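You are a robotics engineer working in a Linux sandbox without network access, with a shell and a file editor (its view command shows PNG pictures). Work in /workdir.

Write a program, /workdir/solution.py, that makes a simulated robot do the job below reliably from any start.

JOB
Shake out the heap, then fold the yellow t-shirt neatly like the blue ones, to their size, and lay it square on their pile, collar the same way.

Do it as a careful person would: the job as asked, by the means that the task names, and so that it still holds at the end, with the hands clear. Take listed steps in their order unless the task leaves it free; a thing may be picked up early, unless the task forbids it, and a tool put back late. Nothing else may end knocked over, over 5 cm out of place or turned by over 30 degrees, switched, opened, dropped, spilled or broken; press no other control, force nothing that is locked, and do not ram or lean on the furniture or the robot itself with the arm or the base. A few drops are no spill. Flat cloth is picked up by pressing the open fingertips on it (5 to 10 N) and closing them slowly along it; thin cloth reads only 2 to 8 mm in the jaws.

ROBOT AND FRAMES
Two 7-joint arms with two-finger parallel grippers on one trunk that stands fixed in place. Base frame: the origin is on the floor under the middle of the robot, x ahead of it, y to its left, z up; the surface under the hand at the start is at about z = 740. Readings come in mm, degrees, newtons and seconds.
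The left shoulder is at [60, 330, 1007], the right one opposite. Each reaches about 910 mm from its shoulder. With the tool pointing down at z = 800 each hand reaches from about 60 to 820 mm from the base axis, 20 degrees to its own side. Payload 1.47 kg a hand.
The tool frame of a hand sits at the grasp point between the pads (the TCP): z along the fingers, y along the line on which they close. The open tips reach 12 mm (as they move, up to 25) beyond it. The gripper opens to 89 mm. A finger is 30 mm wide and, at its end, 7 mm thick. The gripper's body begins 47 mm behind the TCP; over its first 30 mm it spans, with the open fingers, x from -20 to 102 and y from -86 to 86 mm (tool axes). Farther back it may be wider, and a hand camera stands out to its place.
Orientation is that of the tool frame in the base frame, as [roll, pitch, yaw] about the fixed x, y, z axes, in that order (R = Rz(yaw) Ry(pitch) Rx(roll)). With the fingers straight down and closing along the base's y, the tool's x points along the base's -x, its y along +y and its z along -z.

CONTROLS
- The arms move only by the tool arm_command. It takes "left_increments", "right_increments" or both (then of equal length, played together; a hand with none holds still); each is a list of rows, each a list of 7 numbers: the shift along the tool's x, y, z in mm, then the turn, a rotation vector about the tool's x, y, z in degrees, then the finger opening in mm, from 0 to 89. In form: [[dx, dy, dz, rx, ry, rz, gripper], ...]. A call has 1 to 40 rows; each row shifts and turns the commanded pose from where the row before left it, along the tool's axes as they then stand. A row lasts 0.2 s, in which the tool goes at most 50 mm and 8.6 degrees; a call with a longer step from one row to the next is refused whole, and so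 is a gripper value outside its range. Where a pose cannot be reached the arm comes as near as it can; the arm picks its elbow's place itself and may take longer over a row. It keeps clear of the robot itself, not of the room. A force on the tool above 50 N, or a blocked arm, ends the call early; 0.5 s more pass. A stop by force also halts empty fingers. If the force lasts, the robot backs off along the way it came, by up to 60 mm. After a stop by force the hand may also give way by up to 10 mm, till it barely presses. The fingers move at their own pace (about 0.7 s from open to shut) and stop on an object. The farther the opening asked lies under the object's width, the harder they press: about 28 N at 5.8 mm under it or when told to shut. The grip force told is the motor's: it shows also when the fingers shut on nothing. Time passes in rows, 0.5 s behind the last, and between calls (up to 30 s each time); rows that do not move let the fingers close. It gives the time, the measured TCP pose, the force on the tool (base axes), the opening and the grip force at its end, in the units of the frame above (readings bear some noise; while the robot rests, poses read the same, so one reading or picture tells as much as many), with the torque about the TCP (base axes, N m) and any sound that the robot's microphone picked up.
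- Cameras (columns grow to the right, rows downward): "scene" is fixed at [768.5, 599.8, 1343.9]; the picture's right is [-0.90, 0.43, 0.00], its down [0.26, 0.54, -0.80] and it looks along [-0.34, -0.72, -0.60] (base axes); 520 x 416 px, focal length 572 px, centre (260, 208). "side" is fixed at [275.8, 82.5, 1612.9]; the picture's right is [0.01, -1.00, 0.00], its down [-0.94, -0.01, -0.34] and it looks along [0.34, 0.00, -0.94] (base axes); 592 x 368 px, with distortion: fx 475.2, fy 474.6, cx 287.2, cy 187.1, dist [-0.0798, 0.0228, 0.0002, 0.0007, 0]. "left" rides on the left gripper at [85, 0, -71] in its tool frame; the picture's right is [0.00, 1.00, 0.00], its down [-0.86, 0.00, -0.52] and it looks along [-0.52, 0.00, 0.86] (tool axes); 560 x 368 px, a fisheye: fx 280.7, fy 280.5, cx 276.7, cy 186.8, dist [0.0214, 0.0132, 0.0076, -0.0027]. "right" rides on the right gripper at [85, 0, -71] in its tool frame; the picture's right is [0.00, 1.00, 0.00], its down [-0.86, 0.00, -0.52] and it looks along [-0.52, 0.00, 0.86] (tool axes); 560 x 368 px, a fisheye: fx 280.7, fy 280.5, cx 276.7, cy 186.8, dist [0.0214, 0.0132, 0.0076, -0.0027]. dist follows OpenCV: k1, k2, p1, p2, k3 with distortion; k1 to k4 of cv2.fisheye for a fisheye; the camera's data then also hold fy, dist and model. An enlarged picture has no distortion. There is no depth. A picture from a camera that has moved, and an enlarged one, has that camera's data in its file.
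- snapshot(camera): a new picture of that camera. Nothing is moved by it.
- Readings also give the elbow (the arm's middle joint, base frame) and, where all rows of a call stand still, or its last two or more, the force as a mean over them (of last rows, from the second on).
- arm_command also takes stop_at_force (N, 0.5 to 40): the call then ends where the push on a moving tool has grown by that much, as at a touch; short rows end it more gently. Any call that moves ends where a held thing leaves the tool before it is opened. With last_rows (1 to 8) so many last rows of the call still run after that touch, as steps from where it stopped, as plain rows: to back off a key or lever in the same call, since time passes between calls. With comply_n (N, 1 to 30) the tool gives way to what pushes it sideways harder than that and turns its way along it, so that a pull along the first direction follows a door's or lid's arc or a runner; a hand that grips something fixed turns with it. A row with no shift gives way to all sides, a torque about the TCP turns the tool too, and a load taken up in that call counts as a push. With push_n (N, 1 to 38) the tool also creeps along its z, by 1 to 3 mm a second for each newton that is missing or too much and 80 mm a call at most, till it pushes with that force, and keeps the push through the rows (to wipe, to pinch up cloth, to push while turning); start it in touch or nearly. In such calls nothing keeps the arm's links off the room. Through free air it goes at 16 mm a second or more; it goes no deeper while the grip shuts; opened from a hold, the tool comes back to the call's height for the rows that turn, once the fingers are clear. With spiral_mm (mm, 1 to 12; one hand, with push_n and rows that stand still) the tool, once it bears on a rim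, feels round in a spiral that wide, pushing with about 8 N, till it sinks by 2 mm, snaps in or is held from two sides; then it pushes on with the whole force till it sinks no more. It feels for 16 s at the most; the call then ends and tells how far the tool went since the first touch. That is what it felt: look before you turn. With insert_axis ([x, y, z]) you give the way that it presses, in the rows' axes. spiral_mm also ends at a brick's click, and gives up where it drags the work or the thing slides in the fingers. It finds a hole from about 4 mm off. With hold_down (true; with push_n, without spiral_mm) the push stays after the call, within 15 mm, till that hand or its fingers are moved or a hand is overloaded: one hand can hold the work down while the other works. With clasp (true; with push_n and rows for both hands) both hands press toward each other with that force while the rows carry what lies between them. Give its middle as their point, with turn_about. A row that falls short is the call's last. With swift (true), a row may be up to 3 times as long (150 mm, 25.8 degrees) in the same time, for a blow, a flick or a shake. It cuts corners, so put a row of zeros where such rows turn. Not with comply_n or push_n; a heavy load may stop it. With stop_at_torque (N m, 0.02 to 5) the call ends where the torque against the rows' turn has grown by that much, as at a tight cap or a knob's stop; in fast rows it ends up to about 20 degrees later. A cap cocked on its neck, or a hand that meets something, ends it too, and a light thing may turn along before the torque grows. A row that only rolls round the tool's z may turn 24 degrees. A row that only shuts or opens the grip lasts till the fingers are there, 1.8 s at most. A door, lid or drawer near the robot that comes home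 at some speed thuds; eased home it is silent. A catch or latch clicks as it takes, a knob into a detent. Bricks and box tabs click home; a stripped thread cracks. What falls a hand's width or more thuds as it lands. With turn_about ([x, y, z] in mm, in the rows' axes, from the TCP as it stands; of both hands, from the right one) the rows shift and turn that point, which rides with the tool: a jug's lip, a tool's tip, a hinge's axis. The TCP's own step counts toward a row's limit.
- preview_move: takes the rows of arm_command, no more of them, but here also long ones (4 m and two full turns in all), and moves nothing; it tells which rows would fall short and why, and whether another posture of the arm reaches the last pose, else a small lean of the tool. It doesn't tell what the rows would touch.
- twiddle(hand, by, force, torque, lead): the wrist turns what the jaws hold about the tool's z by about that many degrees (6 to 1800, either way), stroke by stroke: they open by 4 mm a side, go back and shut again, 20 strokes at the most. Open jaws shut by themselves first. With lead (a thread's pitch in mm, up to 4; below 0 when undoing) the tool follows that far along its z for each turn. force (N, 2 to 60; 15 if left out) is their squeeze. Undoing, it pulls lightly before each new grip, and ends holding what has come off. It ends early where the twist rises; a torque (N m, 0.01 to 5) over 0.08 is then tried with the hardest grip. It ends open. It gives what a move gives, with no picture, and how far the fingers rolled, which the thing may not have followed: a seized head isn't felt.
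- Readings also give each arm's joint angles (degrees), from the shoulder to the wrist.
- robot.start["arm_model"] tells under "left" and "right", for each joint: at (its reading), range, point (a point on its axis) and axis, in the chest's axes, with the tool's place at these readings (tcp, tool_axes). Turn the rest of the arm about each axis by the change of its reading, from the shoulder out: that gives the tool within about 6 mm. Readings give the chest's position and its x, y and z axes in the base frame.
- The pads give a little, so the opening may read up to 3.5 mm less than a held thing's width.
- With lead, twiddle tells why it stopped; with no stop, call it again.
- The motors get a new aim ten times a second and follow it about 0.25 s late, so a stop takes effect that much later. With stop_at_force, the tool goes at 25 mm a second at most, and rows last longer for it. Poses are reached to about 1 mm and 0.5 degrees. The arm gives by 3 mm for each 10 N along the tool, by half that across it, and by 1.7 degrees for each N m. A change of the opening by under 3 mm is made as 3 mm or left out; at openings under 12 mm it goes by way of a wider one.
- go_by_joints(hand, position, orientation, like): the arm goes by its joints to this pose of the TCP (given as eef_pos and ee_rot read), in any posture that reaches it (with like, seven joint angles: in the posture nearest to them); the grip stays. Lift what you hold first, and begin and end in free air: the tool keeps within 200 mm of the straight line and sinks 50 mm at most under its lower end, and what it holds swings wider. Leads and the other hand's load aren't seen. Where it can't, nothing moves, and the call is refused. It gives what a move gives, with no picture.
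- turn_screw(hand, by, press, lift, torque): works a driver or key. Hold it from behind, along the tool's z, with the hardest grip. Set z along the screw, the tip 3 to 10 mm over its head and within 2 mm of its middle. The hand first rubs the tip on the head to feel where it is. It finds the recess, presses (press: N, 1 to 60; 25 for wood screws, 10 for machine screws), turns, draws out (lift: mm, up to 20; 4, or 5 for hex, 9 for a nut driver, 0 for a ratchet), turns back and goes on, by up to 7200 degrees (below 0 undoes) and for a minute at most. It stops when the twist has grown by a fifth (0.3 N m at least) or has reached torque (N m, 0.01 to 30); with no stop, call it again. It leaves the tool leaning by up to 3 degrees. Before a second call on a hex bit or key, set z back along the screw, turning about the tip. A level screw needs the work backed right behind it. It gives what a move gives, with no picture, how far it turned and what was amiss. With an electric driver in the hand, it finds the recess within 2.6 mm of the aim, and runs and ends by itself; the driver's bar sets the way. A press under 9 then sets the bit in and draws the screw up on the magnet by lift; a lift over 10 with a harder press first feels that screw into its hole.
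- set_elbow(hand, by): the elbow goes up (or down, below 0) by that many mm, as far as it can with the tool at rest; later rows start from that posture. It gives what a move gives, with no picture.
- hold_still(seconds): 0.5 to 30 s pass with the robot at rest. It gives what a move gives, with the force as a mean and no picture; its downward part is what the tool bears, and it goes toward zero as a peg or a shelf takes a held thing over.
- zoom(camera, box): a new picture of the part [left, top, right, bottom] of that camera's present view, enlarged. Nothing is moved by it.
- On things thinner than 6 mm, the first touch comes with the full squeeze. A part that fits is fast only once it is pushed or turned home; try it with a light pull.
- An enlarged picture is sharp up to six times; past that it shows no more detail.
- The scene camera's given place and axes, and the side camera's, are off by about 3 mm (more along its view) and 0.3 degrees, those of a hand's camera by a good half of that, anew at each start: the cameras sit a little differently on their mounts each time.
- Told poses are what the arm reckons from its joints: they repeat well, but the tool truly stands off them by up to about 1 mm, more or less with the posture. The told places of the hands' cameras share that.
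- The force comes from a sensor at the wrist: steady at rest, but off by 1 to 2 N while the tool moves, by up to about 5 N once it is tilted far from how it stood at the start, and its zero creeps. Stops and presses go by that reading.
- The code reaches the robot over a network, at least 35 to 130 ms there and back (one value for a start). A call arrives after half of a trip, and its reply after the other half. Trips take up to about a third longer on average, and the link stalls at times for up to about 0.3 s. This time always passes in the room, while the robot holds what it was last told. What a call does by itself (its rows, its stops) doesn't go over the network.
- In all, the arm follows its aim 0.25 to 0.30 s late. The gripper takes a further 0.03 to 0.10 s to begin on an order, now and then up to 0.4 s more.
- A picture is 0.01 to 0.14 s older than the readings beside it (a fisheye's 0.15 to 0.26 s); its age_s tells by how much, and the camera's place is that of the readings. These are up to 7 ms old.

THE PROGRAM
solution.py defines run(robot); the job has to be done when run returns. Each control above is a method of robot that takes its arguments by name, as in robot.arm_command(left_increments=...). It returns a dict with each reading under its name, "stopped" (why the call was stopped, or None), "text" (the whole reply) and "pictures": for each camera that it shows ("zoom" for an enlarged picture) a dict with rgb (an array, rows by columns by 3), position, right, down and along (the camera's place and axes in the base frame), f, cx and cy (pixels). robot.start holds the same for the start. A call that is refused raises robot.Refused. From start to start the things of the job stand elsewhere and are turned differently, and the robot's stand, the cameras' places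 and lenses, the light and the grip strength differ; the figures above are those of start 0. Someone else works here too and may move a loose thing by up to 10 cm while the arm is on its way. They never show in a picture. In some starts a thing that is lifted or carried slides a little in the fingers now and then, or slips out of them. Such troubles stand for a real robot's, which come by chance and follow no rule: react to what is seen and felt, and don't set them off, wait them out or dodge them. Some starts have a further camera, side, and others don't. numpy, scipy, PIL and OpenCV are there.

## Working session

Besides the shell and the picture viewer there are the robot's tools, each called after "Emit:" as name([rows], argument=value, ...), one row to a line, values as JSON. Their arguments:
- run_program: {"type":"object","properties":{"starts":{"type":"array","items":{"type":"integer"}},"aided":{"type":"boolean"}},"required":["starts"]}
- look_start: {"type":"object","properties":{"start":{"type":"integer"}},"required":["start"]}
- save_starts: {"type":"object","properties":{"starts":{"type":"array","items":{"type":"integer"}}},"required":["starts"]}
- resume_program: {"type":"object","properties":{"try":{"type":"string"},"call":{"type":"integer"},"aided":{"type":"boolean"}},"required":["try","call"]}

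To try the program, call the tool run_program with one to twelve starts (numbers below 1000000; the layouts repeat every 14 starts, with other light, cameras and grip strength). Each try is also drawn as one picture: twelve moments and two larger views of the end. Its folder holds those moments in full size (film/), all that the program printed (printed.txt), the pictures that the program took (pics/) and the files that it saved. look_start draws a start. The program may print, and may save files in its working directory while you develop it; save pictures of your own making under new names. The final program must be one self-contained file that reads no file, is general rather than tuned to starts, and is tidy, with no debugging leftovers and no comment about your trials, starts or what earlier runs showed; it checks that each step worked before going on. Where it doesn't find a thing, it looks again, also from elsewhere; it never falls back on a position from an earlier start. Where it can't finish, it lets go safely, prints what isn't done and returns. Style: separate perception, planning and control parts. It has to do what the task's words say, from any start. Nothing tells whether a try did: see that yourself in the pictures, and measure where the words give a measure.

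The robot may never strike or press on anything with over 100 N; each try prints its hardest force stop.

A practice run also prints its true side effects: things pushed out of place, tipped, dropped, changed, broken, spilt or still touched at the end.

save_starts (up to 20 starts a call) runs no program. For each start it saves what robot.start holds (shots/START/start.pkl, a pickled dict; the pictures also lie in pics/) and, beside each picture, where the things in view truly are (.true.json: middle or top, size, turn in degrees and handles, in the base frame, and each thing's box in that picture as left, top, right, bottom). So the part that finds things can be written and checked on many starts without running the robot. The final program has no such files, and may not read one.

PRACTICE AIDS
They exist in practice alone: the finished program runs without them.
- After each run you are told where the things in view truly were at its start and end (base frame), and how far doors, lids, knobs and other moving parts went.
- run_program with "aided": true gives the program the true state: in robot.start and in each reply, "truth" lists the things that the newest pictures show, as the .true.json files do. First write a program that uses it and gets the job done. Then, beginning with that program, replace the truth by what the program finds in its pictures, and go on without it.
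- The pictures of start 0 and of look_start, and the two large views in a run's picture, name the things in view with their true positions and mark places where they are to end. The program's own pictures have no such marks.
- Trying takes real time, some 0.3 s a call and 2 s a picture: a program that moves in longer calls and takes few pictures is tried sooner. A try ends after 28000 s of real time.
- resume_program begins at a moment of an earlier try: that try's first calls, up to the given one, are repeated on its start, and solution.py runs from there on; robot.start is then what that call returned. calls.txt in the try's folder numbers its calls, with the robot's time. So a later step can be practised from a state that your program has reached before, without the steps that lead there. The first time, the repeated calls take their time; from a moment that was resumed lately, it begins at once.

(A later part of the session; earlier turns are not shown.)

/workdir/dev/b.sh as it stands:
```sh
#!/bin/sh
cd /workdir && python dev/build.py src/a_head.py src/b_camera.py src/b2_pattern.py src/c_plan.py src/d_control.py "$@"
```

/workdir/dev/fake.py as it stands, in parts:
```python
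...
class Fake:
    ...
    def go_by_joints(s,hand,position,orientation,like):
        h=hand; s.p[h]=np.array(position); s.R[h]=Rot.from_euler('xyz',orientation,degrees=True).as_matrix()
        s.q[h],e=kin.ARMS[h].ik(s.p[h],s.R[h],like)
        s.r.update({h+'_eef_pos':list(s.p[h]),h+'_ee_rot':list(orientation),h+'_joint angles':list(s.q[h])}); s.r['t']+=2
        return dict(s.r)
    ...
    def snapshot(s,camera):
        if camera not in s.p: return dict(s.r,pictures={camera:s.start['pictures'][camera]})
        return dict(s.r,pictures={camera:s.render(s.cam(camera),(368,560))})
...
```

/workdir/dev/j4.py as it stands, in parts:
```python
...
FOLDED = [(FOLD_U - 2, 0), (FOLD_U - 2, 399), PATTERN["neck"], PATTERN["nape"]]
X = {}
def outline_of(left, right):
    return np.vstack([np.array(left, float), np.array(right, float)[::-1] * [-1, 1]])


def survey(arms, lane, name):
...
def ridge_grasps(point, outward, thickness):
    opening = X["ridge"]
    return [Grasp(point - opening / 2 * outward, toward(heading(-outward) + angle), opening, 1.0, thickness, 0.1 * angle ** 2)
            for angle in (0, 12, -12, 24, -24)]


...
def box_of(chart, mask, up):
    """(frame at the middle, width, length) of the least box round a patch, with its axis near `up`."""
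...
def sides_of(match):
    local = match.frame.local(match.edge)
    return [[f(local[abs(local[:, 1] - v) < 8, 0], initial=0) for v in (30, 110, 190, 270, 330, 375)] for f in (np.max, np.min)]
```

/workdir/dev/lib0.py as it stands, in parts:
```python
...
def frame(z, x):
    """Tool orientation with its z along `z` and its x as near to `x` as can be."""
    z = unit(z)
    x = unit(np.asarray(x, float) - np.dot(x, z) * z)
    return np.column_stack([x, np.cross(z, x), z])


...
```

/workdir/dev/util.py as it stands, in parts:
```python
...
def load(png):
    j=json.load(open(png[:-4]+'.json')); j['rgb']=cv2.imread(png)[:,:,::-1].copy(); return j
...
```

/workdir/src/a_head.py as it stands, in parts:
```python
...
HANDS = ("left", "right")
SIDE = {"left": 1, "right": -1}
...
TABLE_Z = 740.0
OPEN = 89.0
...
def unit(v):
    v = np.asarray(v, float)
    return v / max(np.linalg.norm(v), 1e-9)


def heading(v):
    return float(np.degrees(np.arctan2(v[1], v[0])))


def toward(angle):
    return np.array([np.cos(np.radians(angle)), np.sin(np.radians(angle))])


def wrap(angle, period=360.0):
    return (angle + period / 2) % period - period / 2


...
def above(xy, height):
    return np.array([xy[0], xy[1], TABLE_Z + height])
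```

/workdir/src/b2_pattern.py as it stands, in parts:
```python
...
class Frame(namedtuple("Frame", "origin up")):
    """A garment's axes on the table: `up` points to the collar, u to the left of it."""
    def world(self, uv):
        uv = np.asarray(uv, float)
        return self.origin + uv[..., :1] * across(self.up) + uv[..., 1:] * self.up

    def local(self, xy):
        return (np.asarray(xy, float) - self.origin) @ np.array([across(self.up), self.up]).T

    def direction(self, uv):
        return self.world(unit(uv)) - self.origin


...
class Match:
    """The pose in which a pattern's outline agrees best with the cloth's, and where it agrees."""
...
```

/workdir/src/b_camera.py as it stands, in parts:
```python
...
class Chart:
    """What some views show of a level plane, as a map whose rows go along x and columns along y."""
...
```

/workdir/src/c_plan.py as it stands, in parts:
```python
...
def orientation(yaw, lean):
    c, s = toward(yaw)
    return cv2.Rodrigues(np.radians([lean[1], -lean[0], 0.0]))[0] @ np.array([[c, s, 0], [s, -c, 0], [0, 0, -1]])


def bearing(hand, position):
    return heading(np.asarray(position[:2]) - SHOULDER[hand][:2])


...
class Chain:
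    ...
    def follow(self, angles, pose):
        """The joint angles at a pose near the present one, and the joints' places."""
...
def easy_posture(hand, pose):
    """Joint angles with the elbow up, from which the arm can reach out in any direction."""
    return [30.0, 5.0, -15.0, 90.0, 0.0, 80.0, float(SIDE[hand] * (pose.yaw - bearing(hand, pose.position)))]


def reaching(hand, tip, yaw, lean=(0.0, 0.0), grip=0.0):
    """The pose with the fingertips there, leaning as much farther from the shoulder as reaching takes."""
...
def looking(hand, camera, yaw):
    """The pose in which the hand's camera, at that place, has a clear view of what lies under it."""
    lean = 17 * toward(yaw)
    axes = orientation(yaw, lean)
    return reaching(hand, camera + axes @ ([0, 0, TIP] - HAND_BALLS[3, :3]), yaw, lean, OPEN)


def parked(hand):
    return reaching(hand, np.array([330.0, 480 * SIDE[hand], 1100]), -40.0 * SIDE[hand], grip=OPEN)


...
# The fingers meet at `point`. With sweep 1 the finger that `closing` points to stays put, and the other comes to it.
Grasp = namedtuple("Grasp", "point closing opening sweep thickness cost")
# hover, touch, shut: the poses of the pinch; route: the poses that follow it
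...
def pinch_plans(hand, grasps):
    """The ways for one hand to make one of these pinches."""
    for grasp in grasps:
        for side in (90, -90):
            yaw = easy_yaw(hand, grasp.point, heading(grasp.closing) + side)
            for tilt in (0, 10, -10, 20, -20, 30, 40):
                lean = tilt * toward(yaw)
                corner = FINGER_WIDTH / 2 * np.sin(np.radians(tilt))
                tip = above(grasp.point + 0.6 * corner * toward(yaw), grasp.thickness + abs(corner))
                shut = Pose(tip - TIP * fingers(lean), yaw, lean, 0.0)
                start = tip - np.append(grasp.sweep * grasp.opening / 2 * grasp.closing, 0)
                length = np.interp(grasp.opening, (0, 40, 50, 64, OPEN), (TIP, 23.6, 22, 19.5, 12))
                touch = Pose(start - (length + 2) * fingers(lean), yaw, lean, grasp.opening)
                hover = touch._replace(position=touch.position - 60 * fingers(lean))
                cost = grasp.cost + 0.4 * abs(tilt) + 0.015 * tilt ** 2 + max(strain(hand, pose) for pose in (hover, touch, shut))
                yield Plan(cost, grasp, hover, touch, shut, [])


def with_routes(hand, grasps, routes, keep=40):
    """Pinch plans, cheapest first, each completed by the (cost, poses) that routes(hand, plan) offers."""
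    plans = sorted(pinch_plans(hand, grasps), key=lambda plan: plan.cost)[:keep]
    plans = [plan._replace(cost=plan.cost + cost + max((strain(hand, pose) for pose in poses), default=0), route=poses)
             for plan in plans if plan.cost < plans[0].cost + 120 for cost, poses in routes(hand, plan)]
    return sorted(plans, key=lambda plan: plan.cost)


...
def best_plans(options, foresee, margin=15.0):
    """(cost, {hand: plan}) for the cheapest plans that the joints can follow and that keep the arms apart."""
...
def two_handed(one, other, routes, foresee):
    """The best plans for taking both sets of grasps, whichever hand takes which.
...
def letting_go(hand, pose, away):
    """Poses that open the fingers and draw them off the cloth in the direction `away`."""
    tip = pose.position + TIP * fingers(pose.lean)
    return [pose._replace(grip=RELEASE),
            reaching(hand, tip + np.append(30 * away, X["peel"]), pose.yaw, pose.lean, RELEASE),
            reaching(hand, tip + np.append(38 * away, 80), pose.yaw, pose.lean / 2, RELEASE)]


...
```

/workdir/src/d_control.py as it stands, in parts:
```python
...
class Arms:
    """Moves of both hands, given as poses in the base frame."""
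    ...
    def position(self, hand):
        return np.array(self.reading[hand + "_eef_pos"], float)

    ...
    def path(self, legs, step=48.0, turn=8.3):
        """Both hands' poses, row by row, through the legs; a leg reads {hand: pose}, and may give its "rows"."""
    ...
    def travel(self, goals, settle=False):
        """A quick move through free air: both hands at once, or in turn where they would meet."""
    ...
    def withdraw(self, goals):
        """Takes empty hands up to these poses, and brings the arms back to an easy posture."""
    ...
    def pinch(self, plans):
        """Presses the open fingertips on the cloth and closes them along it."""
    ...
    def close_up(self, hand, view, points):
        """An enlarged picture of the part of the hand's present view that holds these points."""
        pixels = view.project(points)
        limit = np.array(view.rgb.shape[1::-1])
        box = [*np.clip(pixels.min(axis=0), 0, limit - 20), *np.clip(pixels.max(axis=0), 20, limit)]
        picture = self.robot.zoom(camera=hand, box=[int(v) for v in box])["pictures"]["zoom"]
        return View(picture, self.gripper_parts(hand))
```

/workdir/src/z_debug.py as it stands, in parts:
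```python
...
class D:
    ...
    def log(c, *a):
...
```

View /workdir/tmp/m1.jpg

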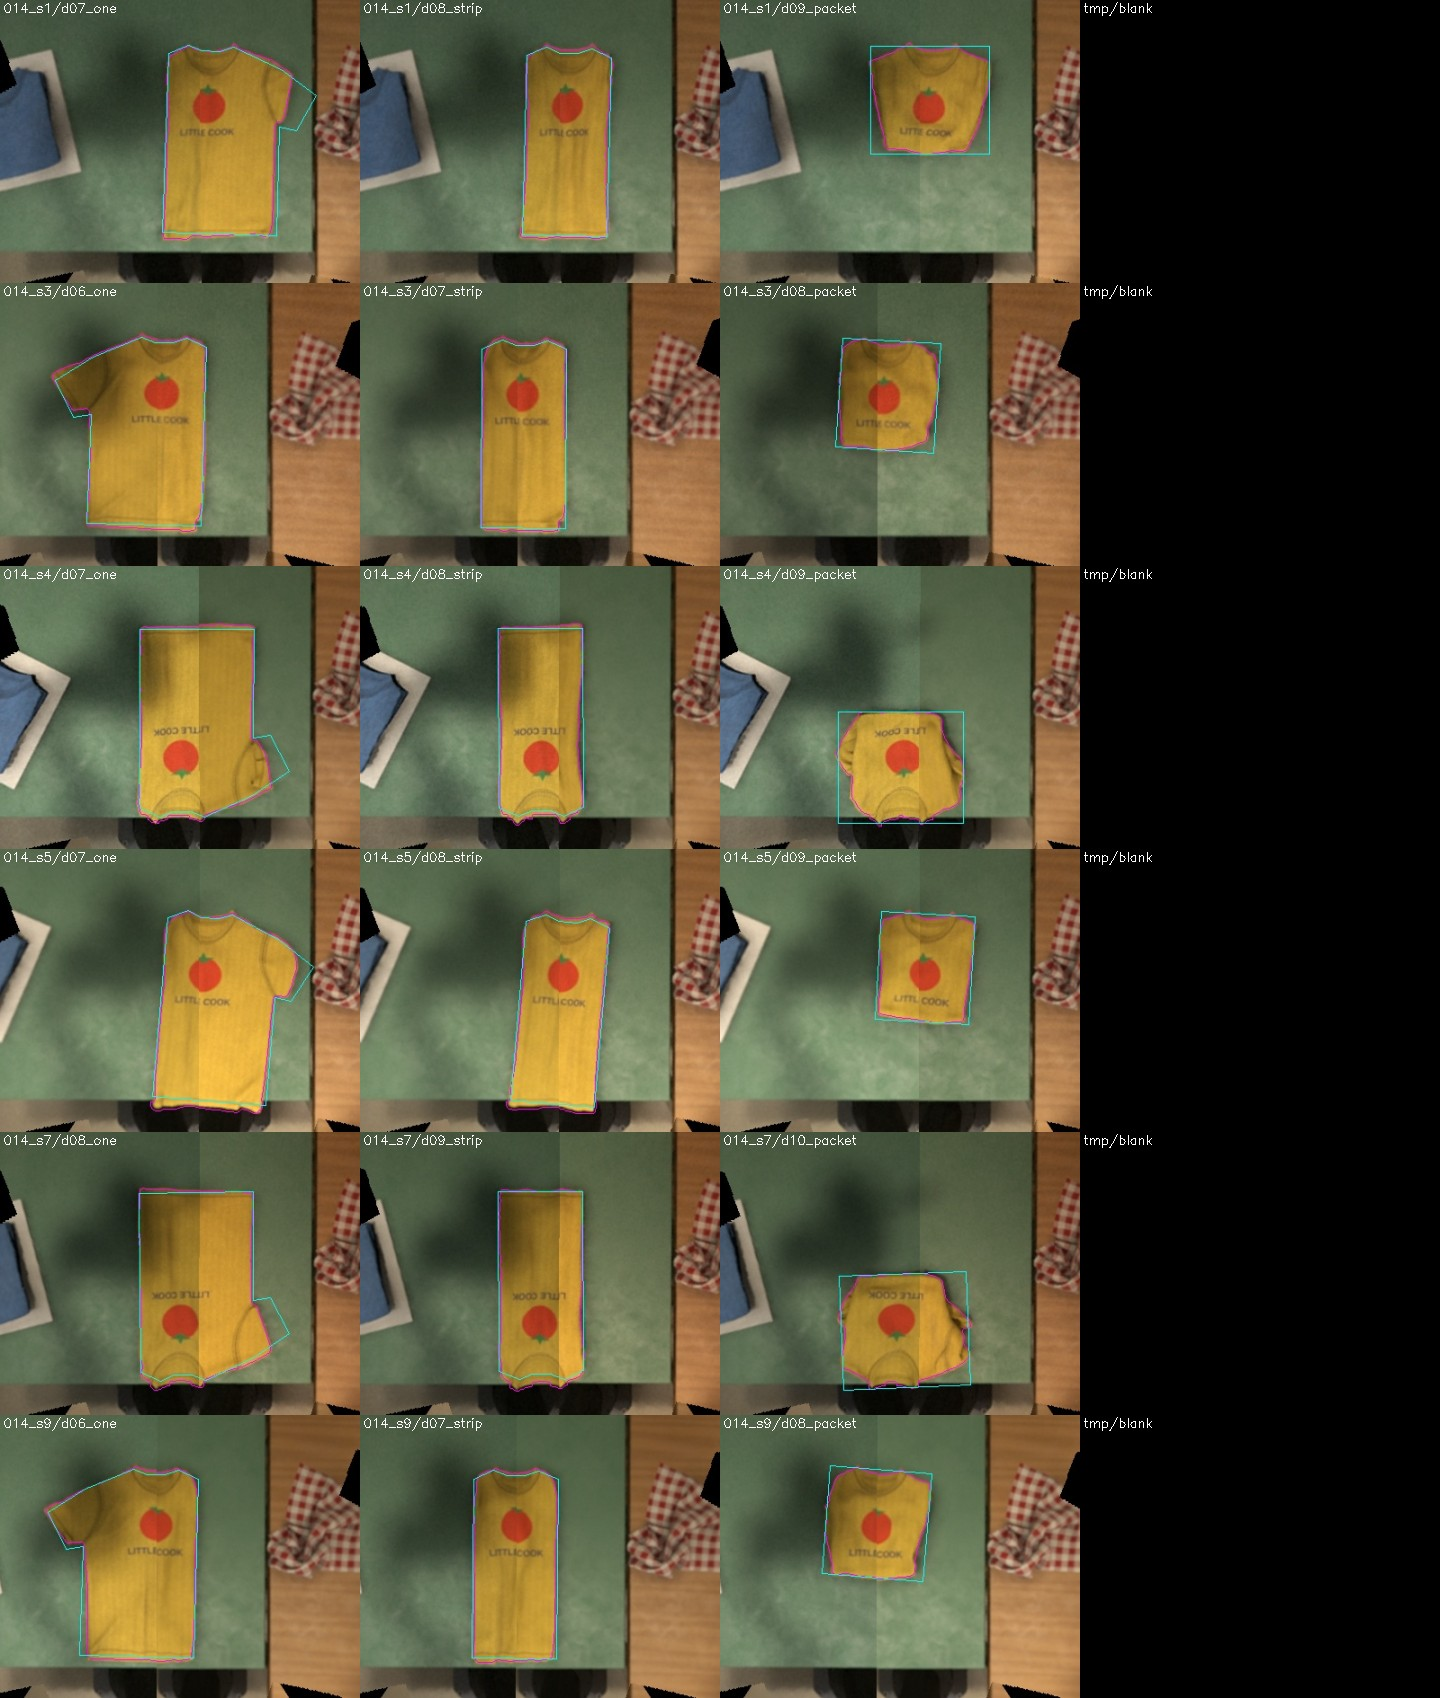

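View /workdir/runs/014_start3/film.png

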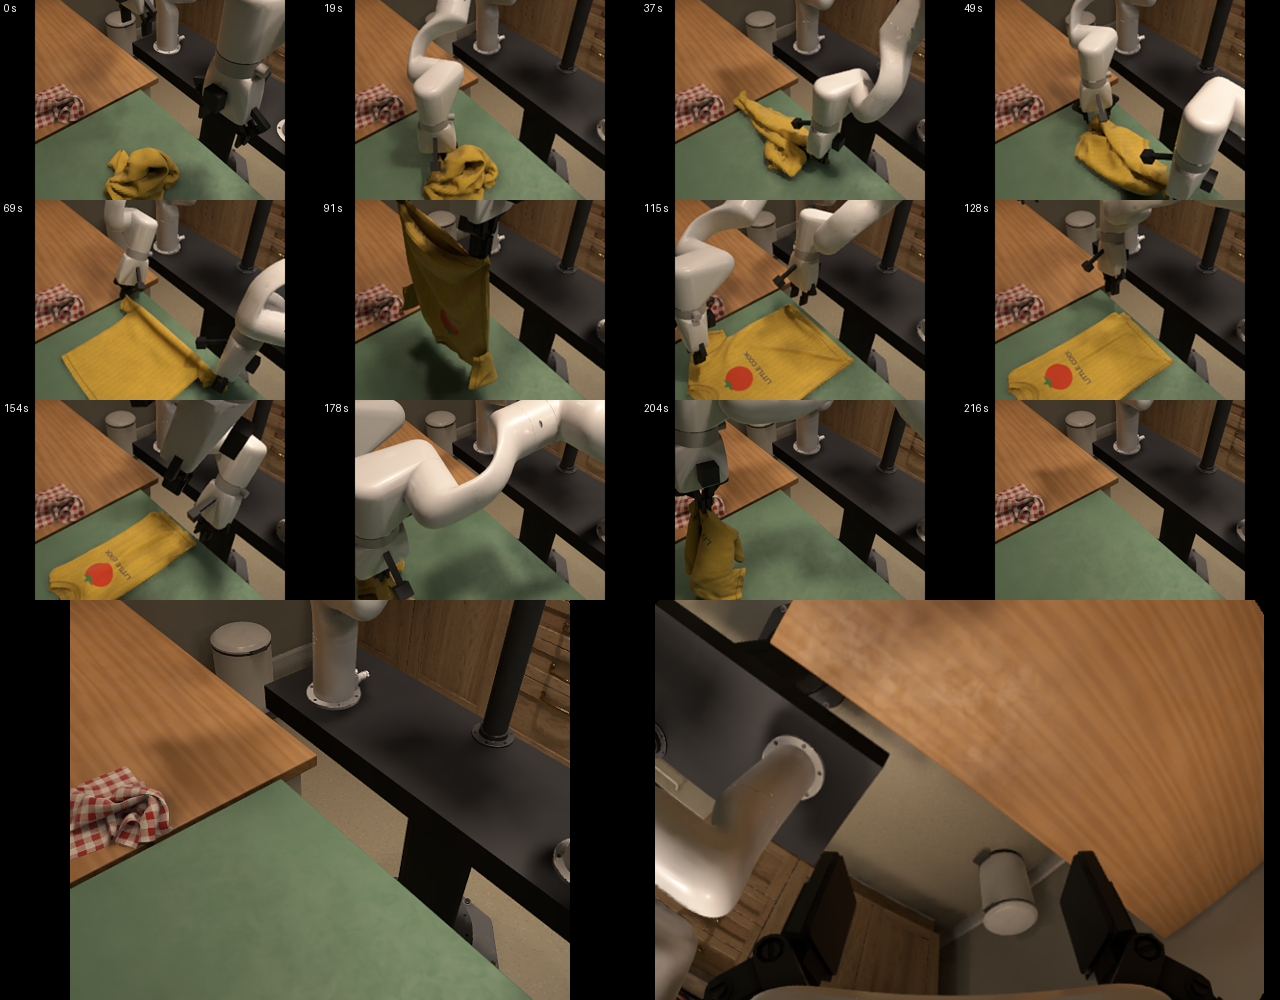

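```bash
cd /workdir && python -c "
import json
for n in (3,):
    for c in ('scene','side','left'):
        d=json.load(open(f'shots/{n}/pics/000_{c}.true.json'))
        print(c, json.dumps(d)[:2500]); print()
"; cat runs/014_start3/printed.txt | tail -20 | cut -c1-400; for n in 1 5 9 4 7; do grep -A9 'PLAN half.*right' runs/014_start$n/log.txt | cut -c1-250 | sed -n '4,7p'; grep PACKET runs/014_start$n/log.txt; done
```

```text
scene {"time_s": 0.0, "things": [{"name": "yellow t-shirt", "centre": [555.0, 148.0, 775.0], "corners": [[451.0, 157.0, 747.0], [561.0, 29.0, 751.0], [661.0, 119.0, 742.0], [556.0, 241.0, 747.0]], "top_z": 857.0, "own_corners": [[562.0, 192.0, 741.0], [582.0, 142.0, 742.0], [564.0, 32.0, 741.0], [497.0, 188.0, 741.0]], "lies_open": 0.18, "neck": [554.0, 118.0, 796.0], "box": [144, 307, 301, 416]}, {"name": "folded blue t-shirt", "centre": [589.0, 570.0, 779.0], "size": [189.0, 229.0, 21.0], "yaw": -78.0, "tilt": 0, "foot_top_z": [769.0, 790.0]}, {"name": "folded blue t-shirt", "centre": [600.0, 582.0, 758.0], "size": [189.0, 229.0, 21.0], "yaw": -80.0, "tilt": 0, "foot_top_z": [746.0, 770.0]}, {"name": "white laundry board", "centre": [594.0, 575.0, 744.0], "size": [240.0, 280.0, 8.0], "yaw": -79.0, "tilt": 0, "foot_top_z": [740.0, 748.0]}, {"name": "napkin", "centre": [619.0, -275.0, 753.0], "corners": [[544.0, -397.0, 741.0], [685.0, -388.0, 741.0], [789.0, -253.0, 741.0], [555.0, -185.0, 741.0]], "top_z": 790.0, "own_corners": [[577.0, -243.0, 741.0], [625.0, -181.0, 743.0], [789.0, -253.0, 741.0], [544.0, -397.0, 741.0]], "lies_open": 0.41, "box": [0, 173, 107, 270]}]}

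side {"time_s": 0.0, "things": [{"name": "yellow t-shirt", "centre": [555.0, 148.0, 775.0], "corners": [[451.0, 157.0, 747.0], [561.0, 29.0, 751.0], [661.0, 119.0, 742.0], [556.0, 241.0, 747.0]], "top_z": 857.0, "own_corners": [[562.0, 192.0, 741.0], [582.0, 142.0, 742.0], [564.0, 32.0, 741.0], [497.0, 188.0, 741.0]], "lies_open": 0.18, "neck": [554.0, 118.0, 796.0], "box": [229, 125, 342, 213]}, {"name": "folded blue t-shirt", "centre": [589.0, 570.0, 779.0], "size": [189.0, 229.0, 21.0], "yaw": -78.0, "tilt": 0, "foot_top_z": [769.0, 790.0], "box": [135, -12, 219, 57]}, {"name": "folded blue t-shirt", "centre": [600.0, 582.0, 758.0], "size": [189.0, 229.0, 21.0], "yaw": -80.0, "tilt": 0, "foot_top_z": [746.0, 770.0], "box": [166, 1, 220, 58]}, {"name": "white laundry board", "centre": [594.0, 575.0, 744.0], "size": [240.0, 280.0, 8.0], "yaw": -79.0, "tilt": 0, "foot_top_z": [740.0, 748.0], "box": [166, -12, 245, 78]}, {"name": "napkin", "centre": [619.0, -275.0, 753.0], "corners": [[544.0, -397.0, 741.0], [685.0, -388.0, 741.0], [789.0, -253.0, 741.0], [555.0, -185.0, 741.0]], "top_z": 790.0, "own_corners": [[577.0, -243.0, 741.0], [625.0, -181.0, 743.0], [789.0, -253.0, 741.0], [544.0, -397.0, 741.0]], "lies_open": 0.41, "box": [407, 237, 539, 386]}]}

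left {"time_s": 0.0, "things": [{"name": "yellow t-shirt", "centre": [555.0, 148.0, 775.0], "corners": [[451.0, 157.0, 747.0], [561.0, 29.0, 751.0], [661.0, 119.0, 742.0], [556.0, 241.0, 747.0]], "top_z": 857.0, "own_corners": [[562.0, 192.0, 741.0], [582.0, 142.0, 742.0], [564.0, 32.0, 741.0], [497.0, 188.0, 741.0]], "lies_open": 0.18, "neck": [554.0, 118.0, 796.0], "box": [115, 103, 246, 237]}, {"name": "folded blue t-shirt", "centre": [589.0, 570.0, 779.0], "size": [189.0, 229.0, 21.0], "yaw": -78.0, "tilt": 0, "foot_top_z": [769.0, 790.0], "box": [398, 126, 502, 256]}, {"name": "folded blue t-shirt", "centre": [600.0, 582.0, 758.0], "size": [189.0, 229.0, 21.0], "yaw": -80.0, "tilt": 0, "foot_top_z": [746.0, 770.0], "box": [396, 126, 492, 230]}, {"name": "white laundry board", "centre": [594.0, 575.0, 744.0], "size": [240.0, 280.0, 8.0], "yaw": -79.0, "tilt": 0, "foot_top_z": [740.0, 748.0], "box": [376, 92, 513, 263]}, {"name": "napkin", "centre": [619.0, -275.0, 753.0], "corners": [[544.0, -397.0, 741.0], [685.0, -388.0, 741.0], [789.0, -253.0, 741.0], [555.0, -185.0, 741.0]], "top_z": 790.0, "own_corners": [[577.0, -243.0, 741.0], [625.0, -181.0, 743.0], [789.0, -253.0, 741.0], [544.0, -397.0, 741.0]], "lies_open": 0.41, "box": [-26, 164, 55, 260]}]}

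 209.4  2277s   mv 8 p L [570,22,769] y 88 l [0,0] g 5.1 F [-2.4,-0.8,6.7] R [569,-103,770] y -91 l [1,10] g 4 F [-2,0.2,7.1] ERR 7.97  | [[386,18,742],[396,-102,742],[698,-24,747],[690,-78,741]] [778,-45,742] 0.51 768
 212.0  2342s   mv 9  L [750,29,965] y 89 l [20,-8] g 4.5 F [-0.1,-0.3,0.1] R [752,-125,964] y -92 l [9,13] g 2.4 F [-0.1,0.4,-0.1] ERR 5.94  | [[740,44,752],[706,-151,757],[743,-83,761],[737,-14,757]] [803,-52,742] 0.16 955
 215.7  2431s   mv 11  L [553,26,781] y 89 l [20,0] g 4.5 F [0,0,0.5] R [555,-113,781] y -91 l [8,10] g 2.4 F [0.3,0.3,0.3] ERR 5.44  | [[731,51,750],[697,-152,742],[726,-92,742],[739,-11,741]] [780,-51,742] 0.37 778
 217.8  2473s   mv 5  L [520,27,862] y 89 l [10,0] g 24 F [0,-0.2,0.4] R [520,-110,862] y -92 l [4,5] g 24 F [0,0.4,-0.1] ERR 5.55  | [[731,51,750],[697,-152,742],[726,-92,742],[739,-11,741]] [780,-51,742] 0.37 779
 227.9  2491s PACKET [666,-48] 0 264 239
 207.0  2110s   mv 8 p L [537,37,771] y 85 l [-1,-10] g 8.1 F [-2.4,0,8] R [528,-91,771] y 85 l [3,30] g 6.4 F [-2.5,0.2,7] ERR 8.4  | [[363,44,742],[365,-61,742],[655,-17,752],[636,-64,741]] [735,-47,742] 0.48 772
 209.6  2191s   mv 10  L [722,34,963] y 85 l [10,-15] g 7.5 F [-0.2,-1.8,-0.5] ERR 5.97 R [714,-126,961] y 85 l [2,30] g 6.1 F [0.1,1.9,-0.8] ERR 5.73  | [[722,11,759],[706,-88,769],[736,-33,806],[713,-68,804]] [753,-48,742] 0.12 960
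 212.7  2292s   mv 11  L [526,46,782] y 86 l [7,-10] g 7.5 F [0.1,-0.4,0.2] R [507,-109,773] y 85 l [36,45] g 6.1 F [0.8,0.3,2.5]  | [[692,16,744],[661,-86,745],[660,-27,757],[647,-54,749]] [733,-49,742] 0.31 780
 214.9  2326s   mv 7  L [491,46,864] y 85 l [4,-5] g 24 F [-0.2,0.1,0] R [473,-99,859] y 85 l [18,22] g 24 F [-0.1,-0.1,-0.4]  | [[693,16,744],[661,-86,744],[661,-27,757],[647,-54,749]] [733,-49,742] 0.33 774
 224.0  2344s PACKET [625,-37] -3.43 208 241
 191.4  2060s   mv 8 p L [554,139,771] y 90 l [0,-10] g 7.6 F [-2.4,-0.4,6.8] ERR 5.75 R [552,11.6,768] y -78 l [0,0] g 6.3 F [-2.3,-0.2,7.5] ERR 5.27  | [[375,145,742],[386,18,742],[681,107,741],[656,84,747]] [760,74,749] 0.5 770
 194.0  2140s   mv 10  L [738,149,964] y 90 l [5,-12] g 6.7 F [0.1,-0.3,-0.7] ERR 5.96 R [734,-2.6,964] y -79 l [16,8] g 5.2 F [0.1,0.5,-0.4] ERR 5.52  | [[733,157,758],[734,-15,763],[737,68,762],[738,57,797]] [786,68,751] 0.13 954
 197.0  2234s   mv 11  L [541,146,782] y 89 l [8,-10] g 6.7 F [-0.1,-0.2,0.2] R [534,6.3,781] y -79 l [20,-1] g 5.7 F [0.7,0.2,0.1] ERR 5.11  | [[696,158,748],[687,-22,745],[707,63,743],[681,66,748]] [761,66,744] 0.34 775
 199.0  2269s   mv 5  L [504,145,863] y 90 l [4,-5] g 24 F [-0.3,0.3,-0.4] R [501,8.1,862] y -79 l [10,0] g 24 F [0.3,0,-0.5]  | [[697,158,748],[688,-22,744],[707,64,743],[681,66,748]] [761,65,744] 0.35 778
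 208.4  2290s PACKET [647,70] -4.57 226 241
 202.2  2048s   mv 8 p L [546,83,772] y 90 l [0,-20] g 5.2 F [2.8,0,6.7] ERR 7.1 R [547,-47,771] y 90 l [1,10] g 6.1 F [2.6,-0.3,7.3] ERR 6.27  | [[722,-20,742],[714,53,742],[430,5,741],[409,40,746]] [333,19,742] 0.49 767
 204.8  2126s   mv 10  L [353,95,965] y 91 l [0,-20] g 4.4 F [0.6,-0.9,-1] R [354,-60,966] y 90 l [-1,10] g 3.6 F [0.6,1.6,-0.3]  | [[380,-100,751],[379,117,762],[352,25,771],[354,-21,760]] [322,9,718] 0.13 957
 208.0  2215s   mv 12  L [563,92,777] y 91 l [-32,-20] g 4.4 F [0.5,-0.3,0.6] ERR 5.72 R [562,-60,774] y 90 l [-33,28] g 3.6 F [-0.1,0,0] ERR 7.68  | [[406,-114,746],[422,135,749],[401,31,741],[387,-17,741]] [329,15,742] 0.38 778
 210.8  2251s   mv 6  L [595,88,860] y 91 l [-16,-10] g 24 F [0.6,-0.1,0] ERR 6.25 R [594,-55,857] y 91 l [-17,14] g 24 F [0.6,0.1,0] ERR 8.98  | [[406,-114,746],[421,137,747],[401,31,741],[387,-17,741]] [329,15,742] 0.38 780
 218.6  2267s PACKET [440,17] -180 278 248
 234.2  2292s   mv 8 p L [553,79,771] y 90 l [1,-20] g 5.5 F [2.3,0.2,6.7] ERR 8.99 R [554,-49,771] y 90 l [0,10] g 7.3 F [2.1,-0.5,6.3] ERR 5.67  | [[727,-36,742],[726,56,741],[443,-6,748],[418,4,755]] [333,22,742] 0.48 770
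 237.1  2359s   mv 10  L [360,94,965] y 90 l [0,-20] g 3.3 F [0.2,-1.9,-0.2] R [360,-59,965] y 91 l [0,10] g 3.5 F [0.3,1.9,-0.4]  | [[392,-102,770],[406,125,756],[367,36,773],[393,-66,744]] [321,35,711] 0.17 956
 240.2  2439s   mv 11  L [568,90,776] y 90 l [-33,-20] g 3.3 F [0.3,-0.6,0.3] ERR 6.72 R [569,-61,775] y 90 l [-33,28] g 3.5 F [-0.2,0.7,0.9] ERR 6  | [[455,-141,753],[448,132,741],[414,37,748],[387,-92,742]] [330,38,742] 0.39 782
 242.4  2469s   mv 6  L [601,86,861] y 90 l [-16,-10] g 24 F [0.4,-0.1,0] ERR 5.65 R [601,-55,861] y 90 l [-16,14] g 24 F [0.1,-0.1,0.1]  | [[455,-143,750],[448,132,741],[413,37,748],[387,-92,741]] [330,38,742] 0.41 782
 249.0  2483s PACKET [446,7.63] -178 283 253
```

```bash
cd /workdir && ls runs/014_start3/pics | tail -42 | tr '\n' ' '; cat dev/mont.py dev/crop.py
```

```text
055_right.json 055_right.png 056_zoom.json 056_zoom.png 073_left.json 073_left.png 074_right.json 074_right.png 075_zoom.json 075_zoom.png 082_scene.json 082_scene.png 089_left.json 089_left.png 090_right.json 090_right.png 091_zoom.json 091_zoom.png 097_scene.json 097_scene.png 104_left.json 104_left.png 105_right.json 105_right.png 106_zoom.json 106_zoom.png 112_scene.json 112_scene.png 119_left.json 119_left.png 120_right.json 120_right.png 121_zoom.json 121_zoom.png 128_scene.json 128_scene.png 134_left.json 134_left.png 135_zoom.json 135_zoom.png 136_scene.json 136_scene.png import sys,cv2,numpy as np,os
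def mont(files,out,cols=3,W=560,H=420):
    ims=[]
    for f in files:
        im=cv2.imread(f) if isinstance(f,str) else f
        h,w=im.shape[:2]; sc=min(W/w,H/h)
        im=cv2.resize(im,None,fx=sc,fy=sc,interpolation=cv2.INTER_AREA if sc<1 else cv2.INTER_CUBIC)
        o=np.zeros((H,W,3),np.uint8); o[:im.shape[0],:im.shape[1]]=im[:H,:W]
        if isinstance(f,str): cv2.putText(o,'/'.join(f.split('/')[-3::2])[-36:],(5,15),0,0.45,(255,255,255),1)
        ims.append(o)
    while len(ims)%cols: ims.append(np.zeros((H,W,3),np.uint8))
    cv2.imwrite(out,np.vstack([np.hstack(ims[i:i+cols]) for i in range(0,len(ims),cols)]),[cv2.IMWRITE_JPEG_QUALITY,90])
if __name__=='__main__':
    a=sys.argv
    mont(a[5:],a[1],int(a[2]),int(a[3]),int(a[4]))
import sys,cv2,numpy as np
# crop debug charts (x 200..1000, y -480..800, 2 mm/px, flipped) to the work area
out,cols,sc=sys.argv[1],int(sys.argv[2]),float(sys.argv[3]); ims=[]
for f in sys.argv[4:]:
    im=cv2.imread(f)
    if im.shape[:2]==(400,640): im=im[55:370,190:590]
    im=cv2.resize(im,(int(400*sc),int(315*sc)),interpolation=cv2.INTER_CUBIC if sc>1 else cv2.INTER_AREA)
    cv2.putText(im,'/'.join(f.split('/')[-2:]).replace('start','s')[:-4],(3,12),0,0.42,(255,255,255),1); ims.append(im)
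while len(ims)%cols: ims.append(ims[0]*0)
cv2.imwrite(out,np.vstack([np.hstack(ims[i:i+cols]) for i in range(0,len(ims),cols)]),[cv2.IMWRITE_JPEG_QUALITY,90])
```

```bash
cd /workdir && python - <<'E'
import re
p='src/c_plan.py'; s=open(p).read()
s=s.replace('''Grasp = namedtuple("Grasp", "point closing opening sweep thickness cost")''','''# A slant (degrees) raises that finger, for thick cloth.
Grasp = namedtuple("Grasp", "point closing opening sweep thickness cost slant", defaults=[0.0])''')
s=s.replace("lean = tilt * toward(yaw)\n                corner","lean = tilt * toward(yaw) + grasp.slant * grasp.closing\n                corner")
open(p,'w').write(s)
E
cat > dev/x1.py <<'E'


# ---- experiments from a strip (resumed)
def VARIANT(n):
    return {}


def roll_routes(outward, stations):
    def for_points(left, right):
        def routes(hand, plan):
            apart = SIDE[hand] * unit(left - right)
            sideways = plan.shut.lean - (plan.shut.lean @ outward) * outward
            for tilt, dodge in ((30, 0), (30, 12), (18, 0), (18, 12), (8, 0), (8, 12), (0, 0)):
                poses = [reaching(hand, above(plan.grasp.point + along * outward + 1.5 * apart, rise), plan.shut.yaw,
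                                  sideways - share * (tilt * outward + dodge * apart)) for along, rise, share in stations]
                yield 0.7 * (30 + poses[-1].lean @ outward) + 0.3 * dodge, poses + letting_go(hand, poses[-1], outward)
        return routes
    return for_points


def shot(arms, *cams):
    for cam in cams:
        try:
            arms.robot.snapshot(camera=cam)
        except arms.robot.Refused:
            pass


def fold_half(arms, strip, height=120.0, v=192.0):
    outward = -strip.up
    end = 2 * v - 1.85 * height + 5
    stations = [(-0.35 * height, 0.45 * height, 0.0), (-0.9 * height, height, 0.0), (-20.0, 72.0, 0.5), (end / 2, 50.0, 0.8), (end - 25, 40.0, 1.0), (end, 20.0, 1.0)]
    grasps = [ridge_grasps(strip.world((s * 70, v)), outward, 8.0) for s in (1, -1)]
    cost, plans = two_handed(*grasps, roll_routes(outward, stations), arms.foresee)
    D.plans("half", cost, plans)
    arms.pinch(plans)
    for part in (slice(0, 2), slice(2, 3), slice(3, 4), slice(4, 6), slice(6, None)):
        arms.follow({h: plans[h].route[part] for h in HANDS}, step=30.0)
        shot(arms, "scene")


def packet_of(arms, chart, mask, up, name="packet"):
    packet, width, length = box_of(chart, mask, up)
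    D.chart(chart, name, [], [packet.world(np.array([[1, 1], [1, -1], [-1, -1], [-1, 1], [1, 1]]) * [width / 2, length / 2])], mask)
    D.log("PACKET", packet.origin, heading(packet.up), width, length)
    return packet, width, length


def look_packet(arms, place, up, z=12.0, height=380):
    yaw = bearing("left", place)
    arms.withdraw({"left": looking("left", above(place, height), yaw)})
    view = arms.view("left")
    arms.close_up("left", view, [above(place + 190 * toward(a), z) for a in range(0, 360, 45)])
    chart = Chart([view], z=TABLE_Z + z, size=(900, 1280))
    return packet_of(arms, chart, chart.shirt(), up)


def slide(arms, packet, goals, push=4.0):
    hand, opening = "left", 80.0
    turn = wrap(heading(goals[-1].up) - heading(packet.up))
    yaw = bearing(hand, packet.origin) + wrap(heading(packet.up) + 90 + turn / 2 - bearing(hand, packet.origin), 180) - turn / 2
    def at(frame, height):
        pose = reaching(hand, above(frame.origin, height - 10), yaw + wrap(heading(frame.up) - heading(packet.up)), grip=opening)
        return pose
    arms.travel({hand: at(packet, 80)})
    arms.move([{hand: at(packet, h)} for h in (35, 20, 12)])
    arms.move([{hand: arms.pose(hand), "rows": 4}], push_n=push)
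    height = arms.tip(hand)[2] + 10 - TABLE_Z
    D.log("pressed at", height)
    arms.move([{hand: at(goal, height)} for goal in goals], step=25.0, turn=6.0, push_n=push)
    shot(arms, "right")
    arms.move([{hand: arms.pose(hand)._replace(position=arms.position(hand) + [0, 0, 80])}])


def trailer(pile, grip, swing, bend, axle=184.0):
    """(pinch place, packet's up) along the way, backward from the end."""
    lead = heading(pile.direction(grip))
    point, out = pile.world(grip) - axle * toward(lead), []
    for d in range(0, 600, 5):
        angle = lead - swing * min(1, d / bend)
        out.append((point + axle * toward(angle), angle - lead))
        point = point - 5 * toward(angle)
        if abs(pile.local(out[-1][0])[0]) > 175:
            break
    return out[::-1]


def watch(arms, pile):
    place = np.array([400.0, 20.0])
    way = heading(pile.origin - place)
    arms.withdraw({"right": reaching("right", above(place, 230), way - 90, 17 * toward(way - 90) + 38 * toward(way), OPEN)})


def peek(arms, place):
    view = arms.view("right")
    try:
        arms.close_up("right", view, [above(place + 220 * toward(a), z) for a in range(0, 360, 45) for z in (0, 100)])
    except arms.robot.Refused as e:
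        D.log("zoom", str(e))


def drag_on(arms, packet, size, pile, corner, swing, bend, lift=88.0, depth=38.0):
    hand = "left"
    tip = packet.world(np.array(corner) * size / 2)
    inward = unit(-packet.direction(corner))
    grip = packet.local(tip + depth * inward)
    way = trailer(pile, grip, swing, bend)[::6][::1] + [(pile.world(grip), 0.0)]
    grasps = [Grasp(tip + depth * inward, inward, depth + 16, 1.0, 8.0, 0.0, 7.0)]
    turn = wrap(heading(pile.up) - heading(packet.up))

    def routes(hand, plan):
        for tilt in (30, 20, 10):
            poses = [reaching(hand, above(plan.grasp.point, 45), plan.shut.yaw, plan.shut.lean)]
            for k, (point, angle) in enumerate(way):
                back = toward(heading(inward) + turn + angle)
                rise = 66 if k == len(way) - 1 else lift if k < len(way) - 3 else 76
                poses.append(reaching(hand, above(point, rise), plan.shut.yaw + turn + angle, tilt * back))
            yield 30 - tilt, poses + letting_go(hand, poses[-1], -back)
    cost, plans = best_plans({hand: with_routes(hand, grasps, routes)}, arms.foresee)
    D.plans("drag", cost, plans)
    route = plans[hand].route
    arms.pinch(plans)
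    n = len(route) - 3
    cuts = [0, 2, n // 3 + 1, 2 * n // 3, n, n + 3]
    for a, b in zip(cuts, cuts[1:]):
        arms.follow({hand: route[a:b]}, step=32.0)
        peek(arms, (arms.tip(hand)[:2] + packet.origin) / 2 if b < n else pile.origin)


def run(robot):
    arms = Arms(robot)
    D.arms = arms
    X.update(ridge=40.0, peel=14.0)
    lane = Frame(np.array([345.0, 70.0]), np.array([1.0, 0.0]))
    pile = Frame(np.array([589.0, 570.0]), toward(12))
    chart = Chart([arms.view(hand) for hand in HANDS])
    match = Match(chart, chart.shirt(), outline_of(FOLDED, FOLDED), Frame(np.array([345.0, 56.0]), toward(0)))
    D.log("STRIP", match.frame.origin, heading(match.frame.up), sides_of(match))
    fold_half(arms, match.frame)
    chart, mask = survey(arms, lane, "packet")
    packet, width, length = packet_of(arms, chart, mask, match.frame.up)
    corner, swing, bend = (1, -1), 35.0, 90.0
    grip = np.array(corner) * (np.array([width, length]) / 2 - 27)
    point, angle = trailer(pile, grip, swing, bend)[0]
    up = toward(heading(pile.up) + angle)
    goal = Frame(point - Frame(np.zeros(2), up).world(grip), up)
    D.log("goal", goal.origin, heading(goal.up))
    arms.travel({"right": parked("right")})
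    slide(arms, packet, [Frame(goal.origin - [0, 130], up), goal])
    packet, width, length = look_packet(arms, goal.origin, goal.up)
    watch(arms, pile)
    drag_on(arms, packet, np.array([width, length]), pile, corner, swing, bend)
    look_packet(arms, pile.origin, pile.up, 62.0, 400)
E
cat > dev/fake2.py <<'E'
"""Kinematic check of an experiment: made-up charts."""
import sys,os,shutil; sys.path.insert(0,'/workdir/dev'); sys.path.insert(0,'/workdir')
import numpy as np, cv2, fake, solution as S
shutil.rmtree('/workdir/tmp/fake',ignore_errors=True); os.makedirs('/workdir/tmp/fake'); os.chdir('/workdir/tmp/fake')
def synth(chart,poly):
    m=np.zeros(chart.seen.shape,np.uint8); cv2.fillPoly(m,[np.round((poly-chart.corner)/2)[:,::-1].astype(np.int32)],1); return m>0
box=np.array([[1,1],[1,-1],[-1,-1],[-1,1]])*[94,115]
F=lambda x,y,a:S.Frame(np.array([x,y],float),S.toward(a))
shapes=eval(sys.argv[2])
def shirt(self): return synth(self,shapes.pop(0) if len(shapes)>1 else shapes[0])
S.Chart.shirt=shirt
_m=S.Arms.move
def move(self,legs,step=48.,turn=8.3,**o): o.pop('push_n',None); _m(self,legs,step,turn,**o)
S.Arms.move=move
r=fake.Fake(int(sys.argv[1])); 
for h in S.HANDS:
    g=S.looking(h,np.array([565,70+133*S.SIDE[h],1290]),-70.*S.SIDE[h])
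    r.start.update(r.go_by_joints(h,g.position,S.Rotation.from_matrix(S.orientation(g.yaw,g.lean)).as_euler('xyz',degrees=True),S.easy_posture(h,g)))
S.run(r); print(open('log.txt').read())
E
dev/b.sh dev/j4.py dev/x1.py && python dev/fake2.py 3 "[F(345,56,0).world(S.whole(S.FOLDED)),F(480,56,0).world(box),F(790,320,-23).world(box)]" | cut -c1-200
```

```text
   4.0     0s STRIP [345,56] -0 [[94,94,94,94,94,94],[-94,-94,-94,-94,-94,-94]]
   4.0     8s costs [57]
   4.0     8s PLAN half 57 left at [557,126] closing 0 sweep 1 open 40 yaw 90 lean [0,-20] cost 42 end lean [8,-32]
   4.0     8s PLAN half 57 right at [557,-14.02] closing 0 sweep 1 open 40 yaw 90 lean [0,0] cost 15.4 end lean [8,0]
   6.3     8s   mv 9 s L [537,152,834] y 90 l [0,-20] g 40 F [0,0,0] R [537,-14.02,834] y 90 l [0,0] g 40 F [0,0,0] 
   7.4     8s   mv 3  L [537,132,777] y 90 l [0,-20] g 40 F [0,0,0] R [537,-14.02,774] y 90 l [0,0] g 40 F [0,0,0] 
   9.5     8s   mv 8  L [557,132,777] y 90 l [0,-20] g 2.4 F [0,0,0] R [557,-14.02,774] y 90 l [0,0] g 2.4 F [0,0,0] 
  11.4     8s   mv 7  L [665,136,883] y 90 l [0,-20] g 2.4 F [0,0,0] R [665,-15.52,885] y 90 l [0,0] g 2.4 F [0,0,0] 
  12.7     8s   mv 4  L [575,138,834] y 90 l [4,-26] g 2.4 F [0,0,0] R [575,-15.52,837] y 90 l [4,0] g 2.4 F [0,0,0] 
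  14.0     8s   mv 4  L [471,140,812] y 90 l [6,-30] g 2.4 F [0,0,0] R [471,-15.51,815] y 90 l [6,0] g 2.4 F [0,0,0] 
  15.5     8s   mv 5  L [387,141,781] y 90 l [8,-32] g 2.4 F [0,0,0] R [386,-15.51,785] y 90 l [8,0] g 2.4 F [0,0,0] 
  17.2     8s   mv 6  L [350,134,864] y 90 l [4,-16] g 24 F [0,0,0] R [350,-15.51,865] y 90 l [4,0] g 24 F [0,0,0] 
  19.2     8s   mv 0 j L [544,260,1197] y -70 l [6,-16] g 24 F [0,0,0] 
  21.2     8s   mv 0 j R [544,-120,1197] y 70 l [6,16] g 24 F [0,0,0] 
  22.1     8s   mv 2 s L [544,260,1197] y -70 l [6,-16] g 89 F [0,0,0] R [544,-120,1197] y 70 l [6,16] g 89 F [0,0,0] 
  22.1     8s PACKET [480,56] -0 188 232
  22.1     8s goal [810,327] -23
  23.4     8s   mv 4 s R [330,-480,1125] y 40 l [0,0] g 89 F [0,0,0] 
  24.7     8s   mv 4 s L [480,56,835] y -90 l [0,0] g 80 F [0,0,0] 
  25.8     8s   mv 3  L [480,56,767] y -90 l [0,0] g 80 F [0,0,0] 
  27.1     8s   mv 4  L [480,56,767] y -90 l [0,0] g 80 F [0,0,0] 
  27.1     8s pressed at 12
  31.8     8s   mv 21  L [805,327,766] y -113 l [12,0] g 80 F [0,0,0] 
  32.7     8s   mv 2  L [805,327,846] y -113 l [12,0] g 80 F [0,0,0] 
  34.7     8s   mv 0 j L [749,327,1027] y 0 l [17,0] g 80 F [0,0,0] 
  35.6     8s   mv 2 s L [749,327,1027] y 0 l [17,0] g 89 F [0,0,0] 
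  35.6     8s PACKET [790,320] -23 190 232
  37.6     8s   mv 0 j R [389,7.87,989] y -19 l [28,30] g 89 F [0,0,0] 
  38.5     8s   mv 2 s R [389,7.87,989] y -19 l [28,30] g 89 F [0,0,0] 
  38.5     8s PLAN drag 0 left at [735,417] closing -68 sweep 1 open 54 yaw 22 lean [3,-6] cost 0 end lean [25,-16]
  39.6     8s   mv 3 s L [721,452,831] y 22 l [3,-6] g 54 F [0,0,0] 
  40.7     8s   mv 3  L [723,445,771] y 22 l [3,-6] g 54 F [0,0,0] 
  42.8     8s   mv 8  L [733,420,771] y 22 l [3,-6] g 2.4 F [0,0,0] 
  44.5     8s   mv 6  L [748,434,850] y 22 l [11,-28] g 2.4 F [0,0,0] 
  45.6     8s   mv 3  L [703,513,850] y 22 l [11,-28] g 2.4 F [0,0,0] 
  46.9     8s   mv 4  L [644,617,850] y 22 l [11,-28] g 2.4 F [0,0,0] 
  49.0     9s   mv 8  L [477,625,828] y 57 l [25,-16] g 2.4 F [0,0,0] 
  50.7     9s   mv 6  L [450,642,910] y 57 l [13,-8] g 24 F [0,0,0] 
  52.7     9s   mv 0 j L [534,545,1047] y 24 l [15,7] g 24 F [0,0,0] 
  53.6     9s   mv 2 s L [534,545,1047] y 24 l [15,7] g 89 F [0,0,0] 
  53.6     9s PACKET [790,320] -23 190 232
```

Emit:
resume_program(try="014_start3", call=82, aided=true)

```text
start 3: the program ran to its end; ended at 229 s after 56 calls; force stops 0; side effects: none; picture: runs/015_start3/film.png
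truly, at the start (base frame, mm): yellow t-shirt middle [555.0, 148.0, 775.0], its own corners (two of the hem, then the upper outer ends) [[562.0, 192.0, 741.0], [582.0, 142.0, 742.0], [564.0, 32.0, 741.0], [497.0, 188.0, 741.0]], the middle of its top edge [554.0, 118.0, 796.0], 18% lying open; folded blue t-shirt middle [589.0, 570.0, 779.0], turned -78.0 degrees; folded blue t-shirt middle [600.0, 582.0, 758.0], turned -80.0 degrees; white laundry board middle [594.0, 575.0, 744.0], turned -79.0 degrees; napkin middle [619.0, -275.0, 753.0], its own corners [[577.0, -243.0, 741.0], [625.0, -181.0, 743.0], [789.0, -253.0, 741.0], [544.0, -397.0, 741.0]], 41% lying open
truly, at the end (base frame, mm): yellow t-shirt middle [609.0, 586.0, 794.0], its own corners (two of the hem, then the upper outer ends) [[651.0, 619.0, 798.0], [671.0, 528.0, 758.0], [654.0, 631.0, 798.0], [663.0, 582.0, 802.0]], the middle of its top edge [701.0, 639.0, 770.0], 28% lying open; folded blue t-shirt middle [533.0, 583.0, 779.0], turned -50.0 degrees; folded blue t-shirt middle [563.0, 588.0, 758.0], turned -63.0 degrees; white laundry board middle [594.0, 575.0, 744.0], turned -79.0 degrees; napkin middle [619.0, -275.0, 753.0], its own corners [[577.0, -243.0, 741.0], [625.0, -181.0, 743.0], [789.0, -253.0, 741.0], [544.0, -397.0, 741.0]], 41% lying open
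```

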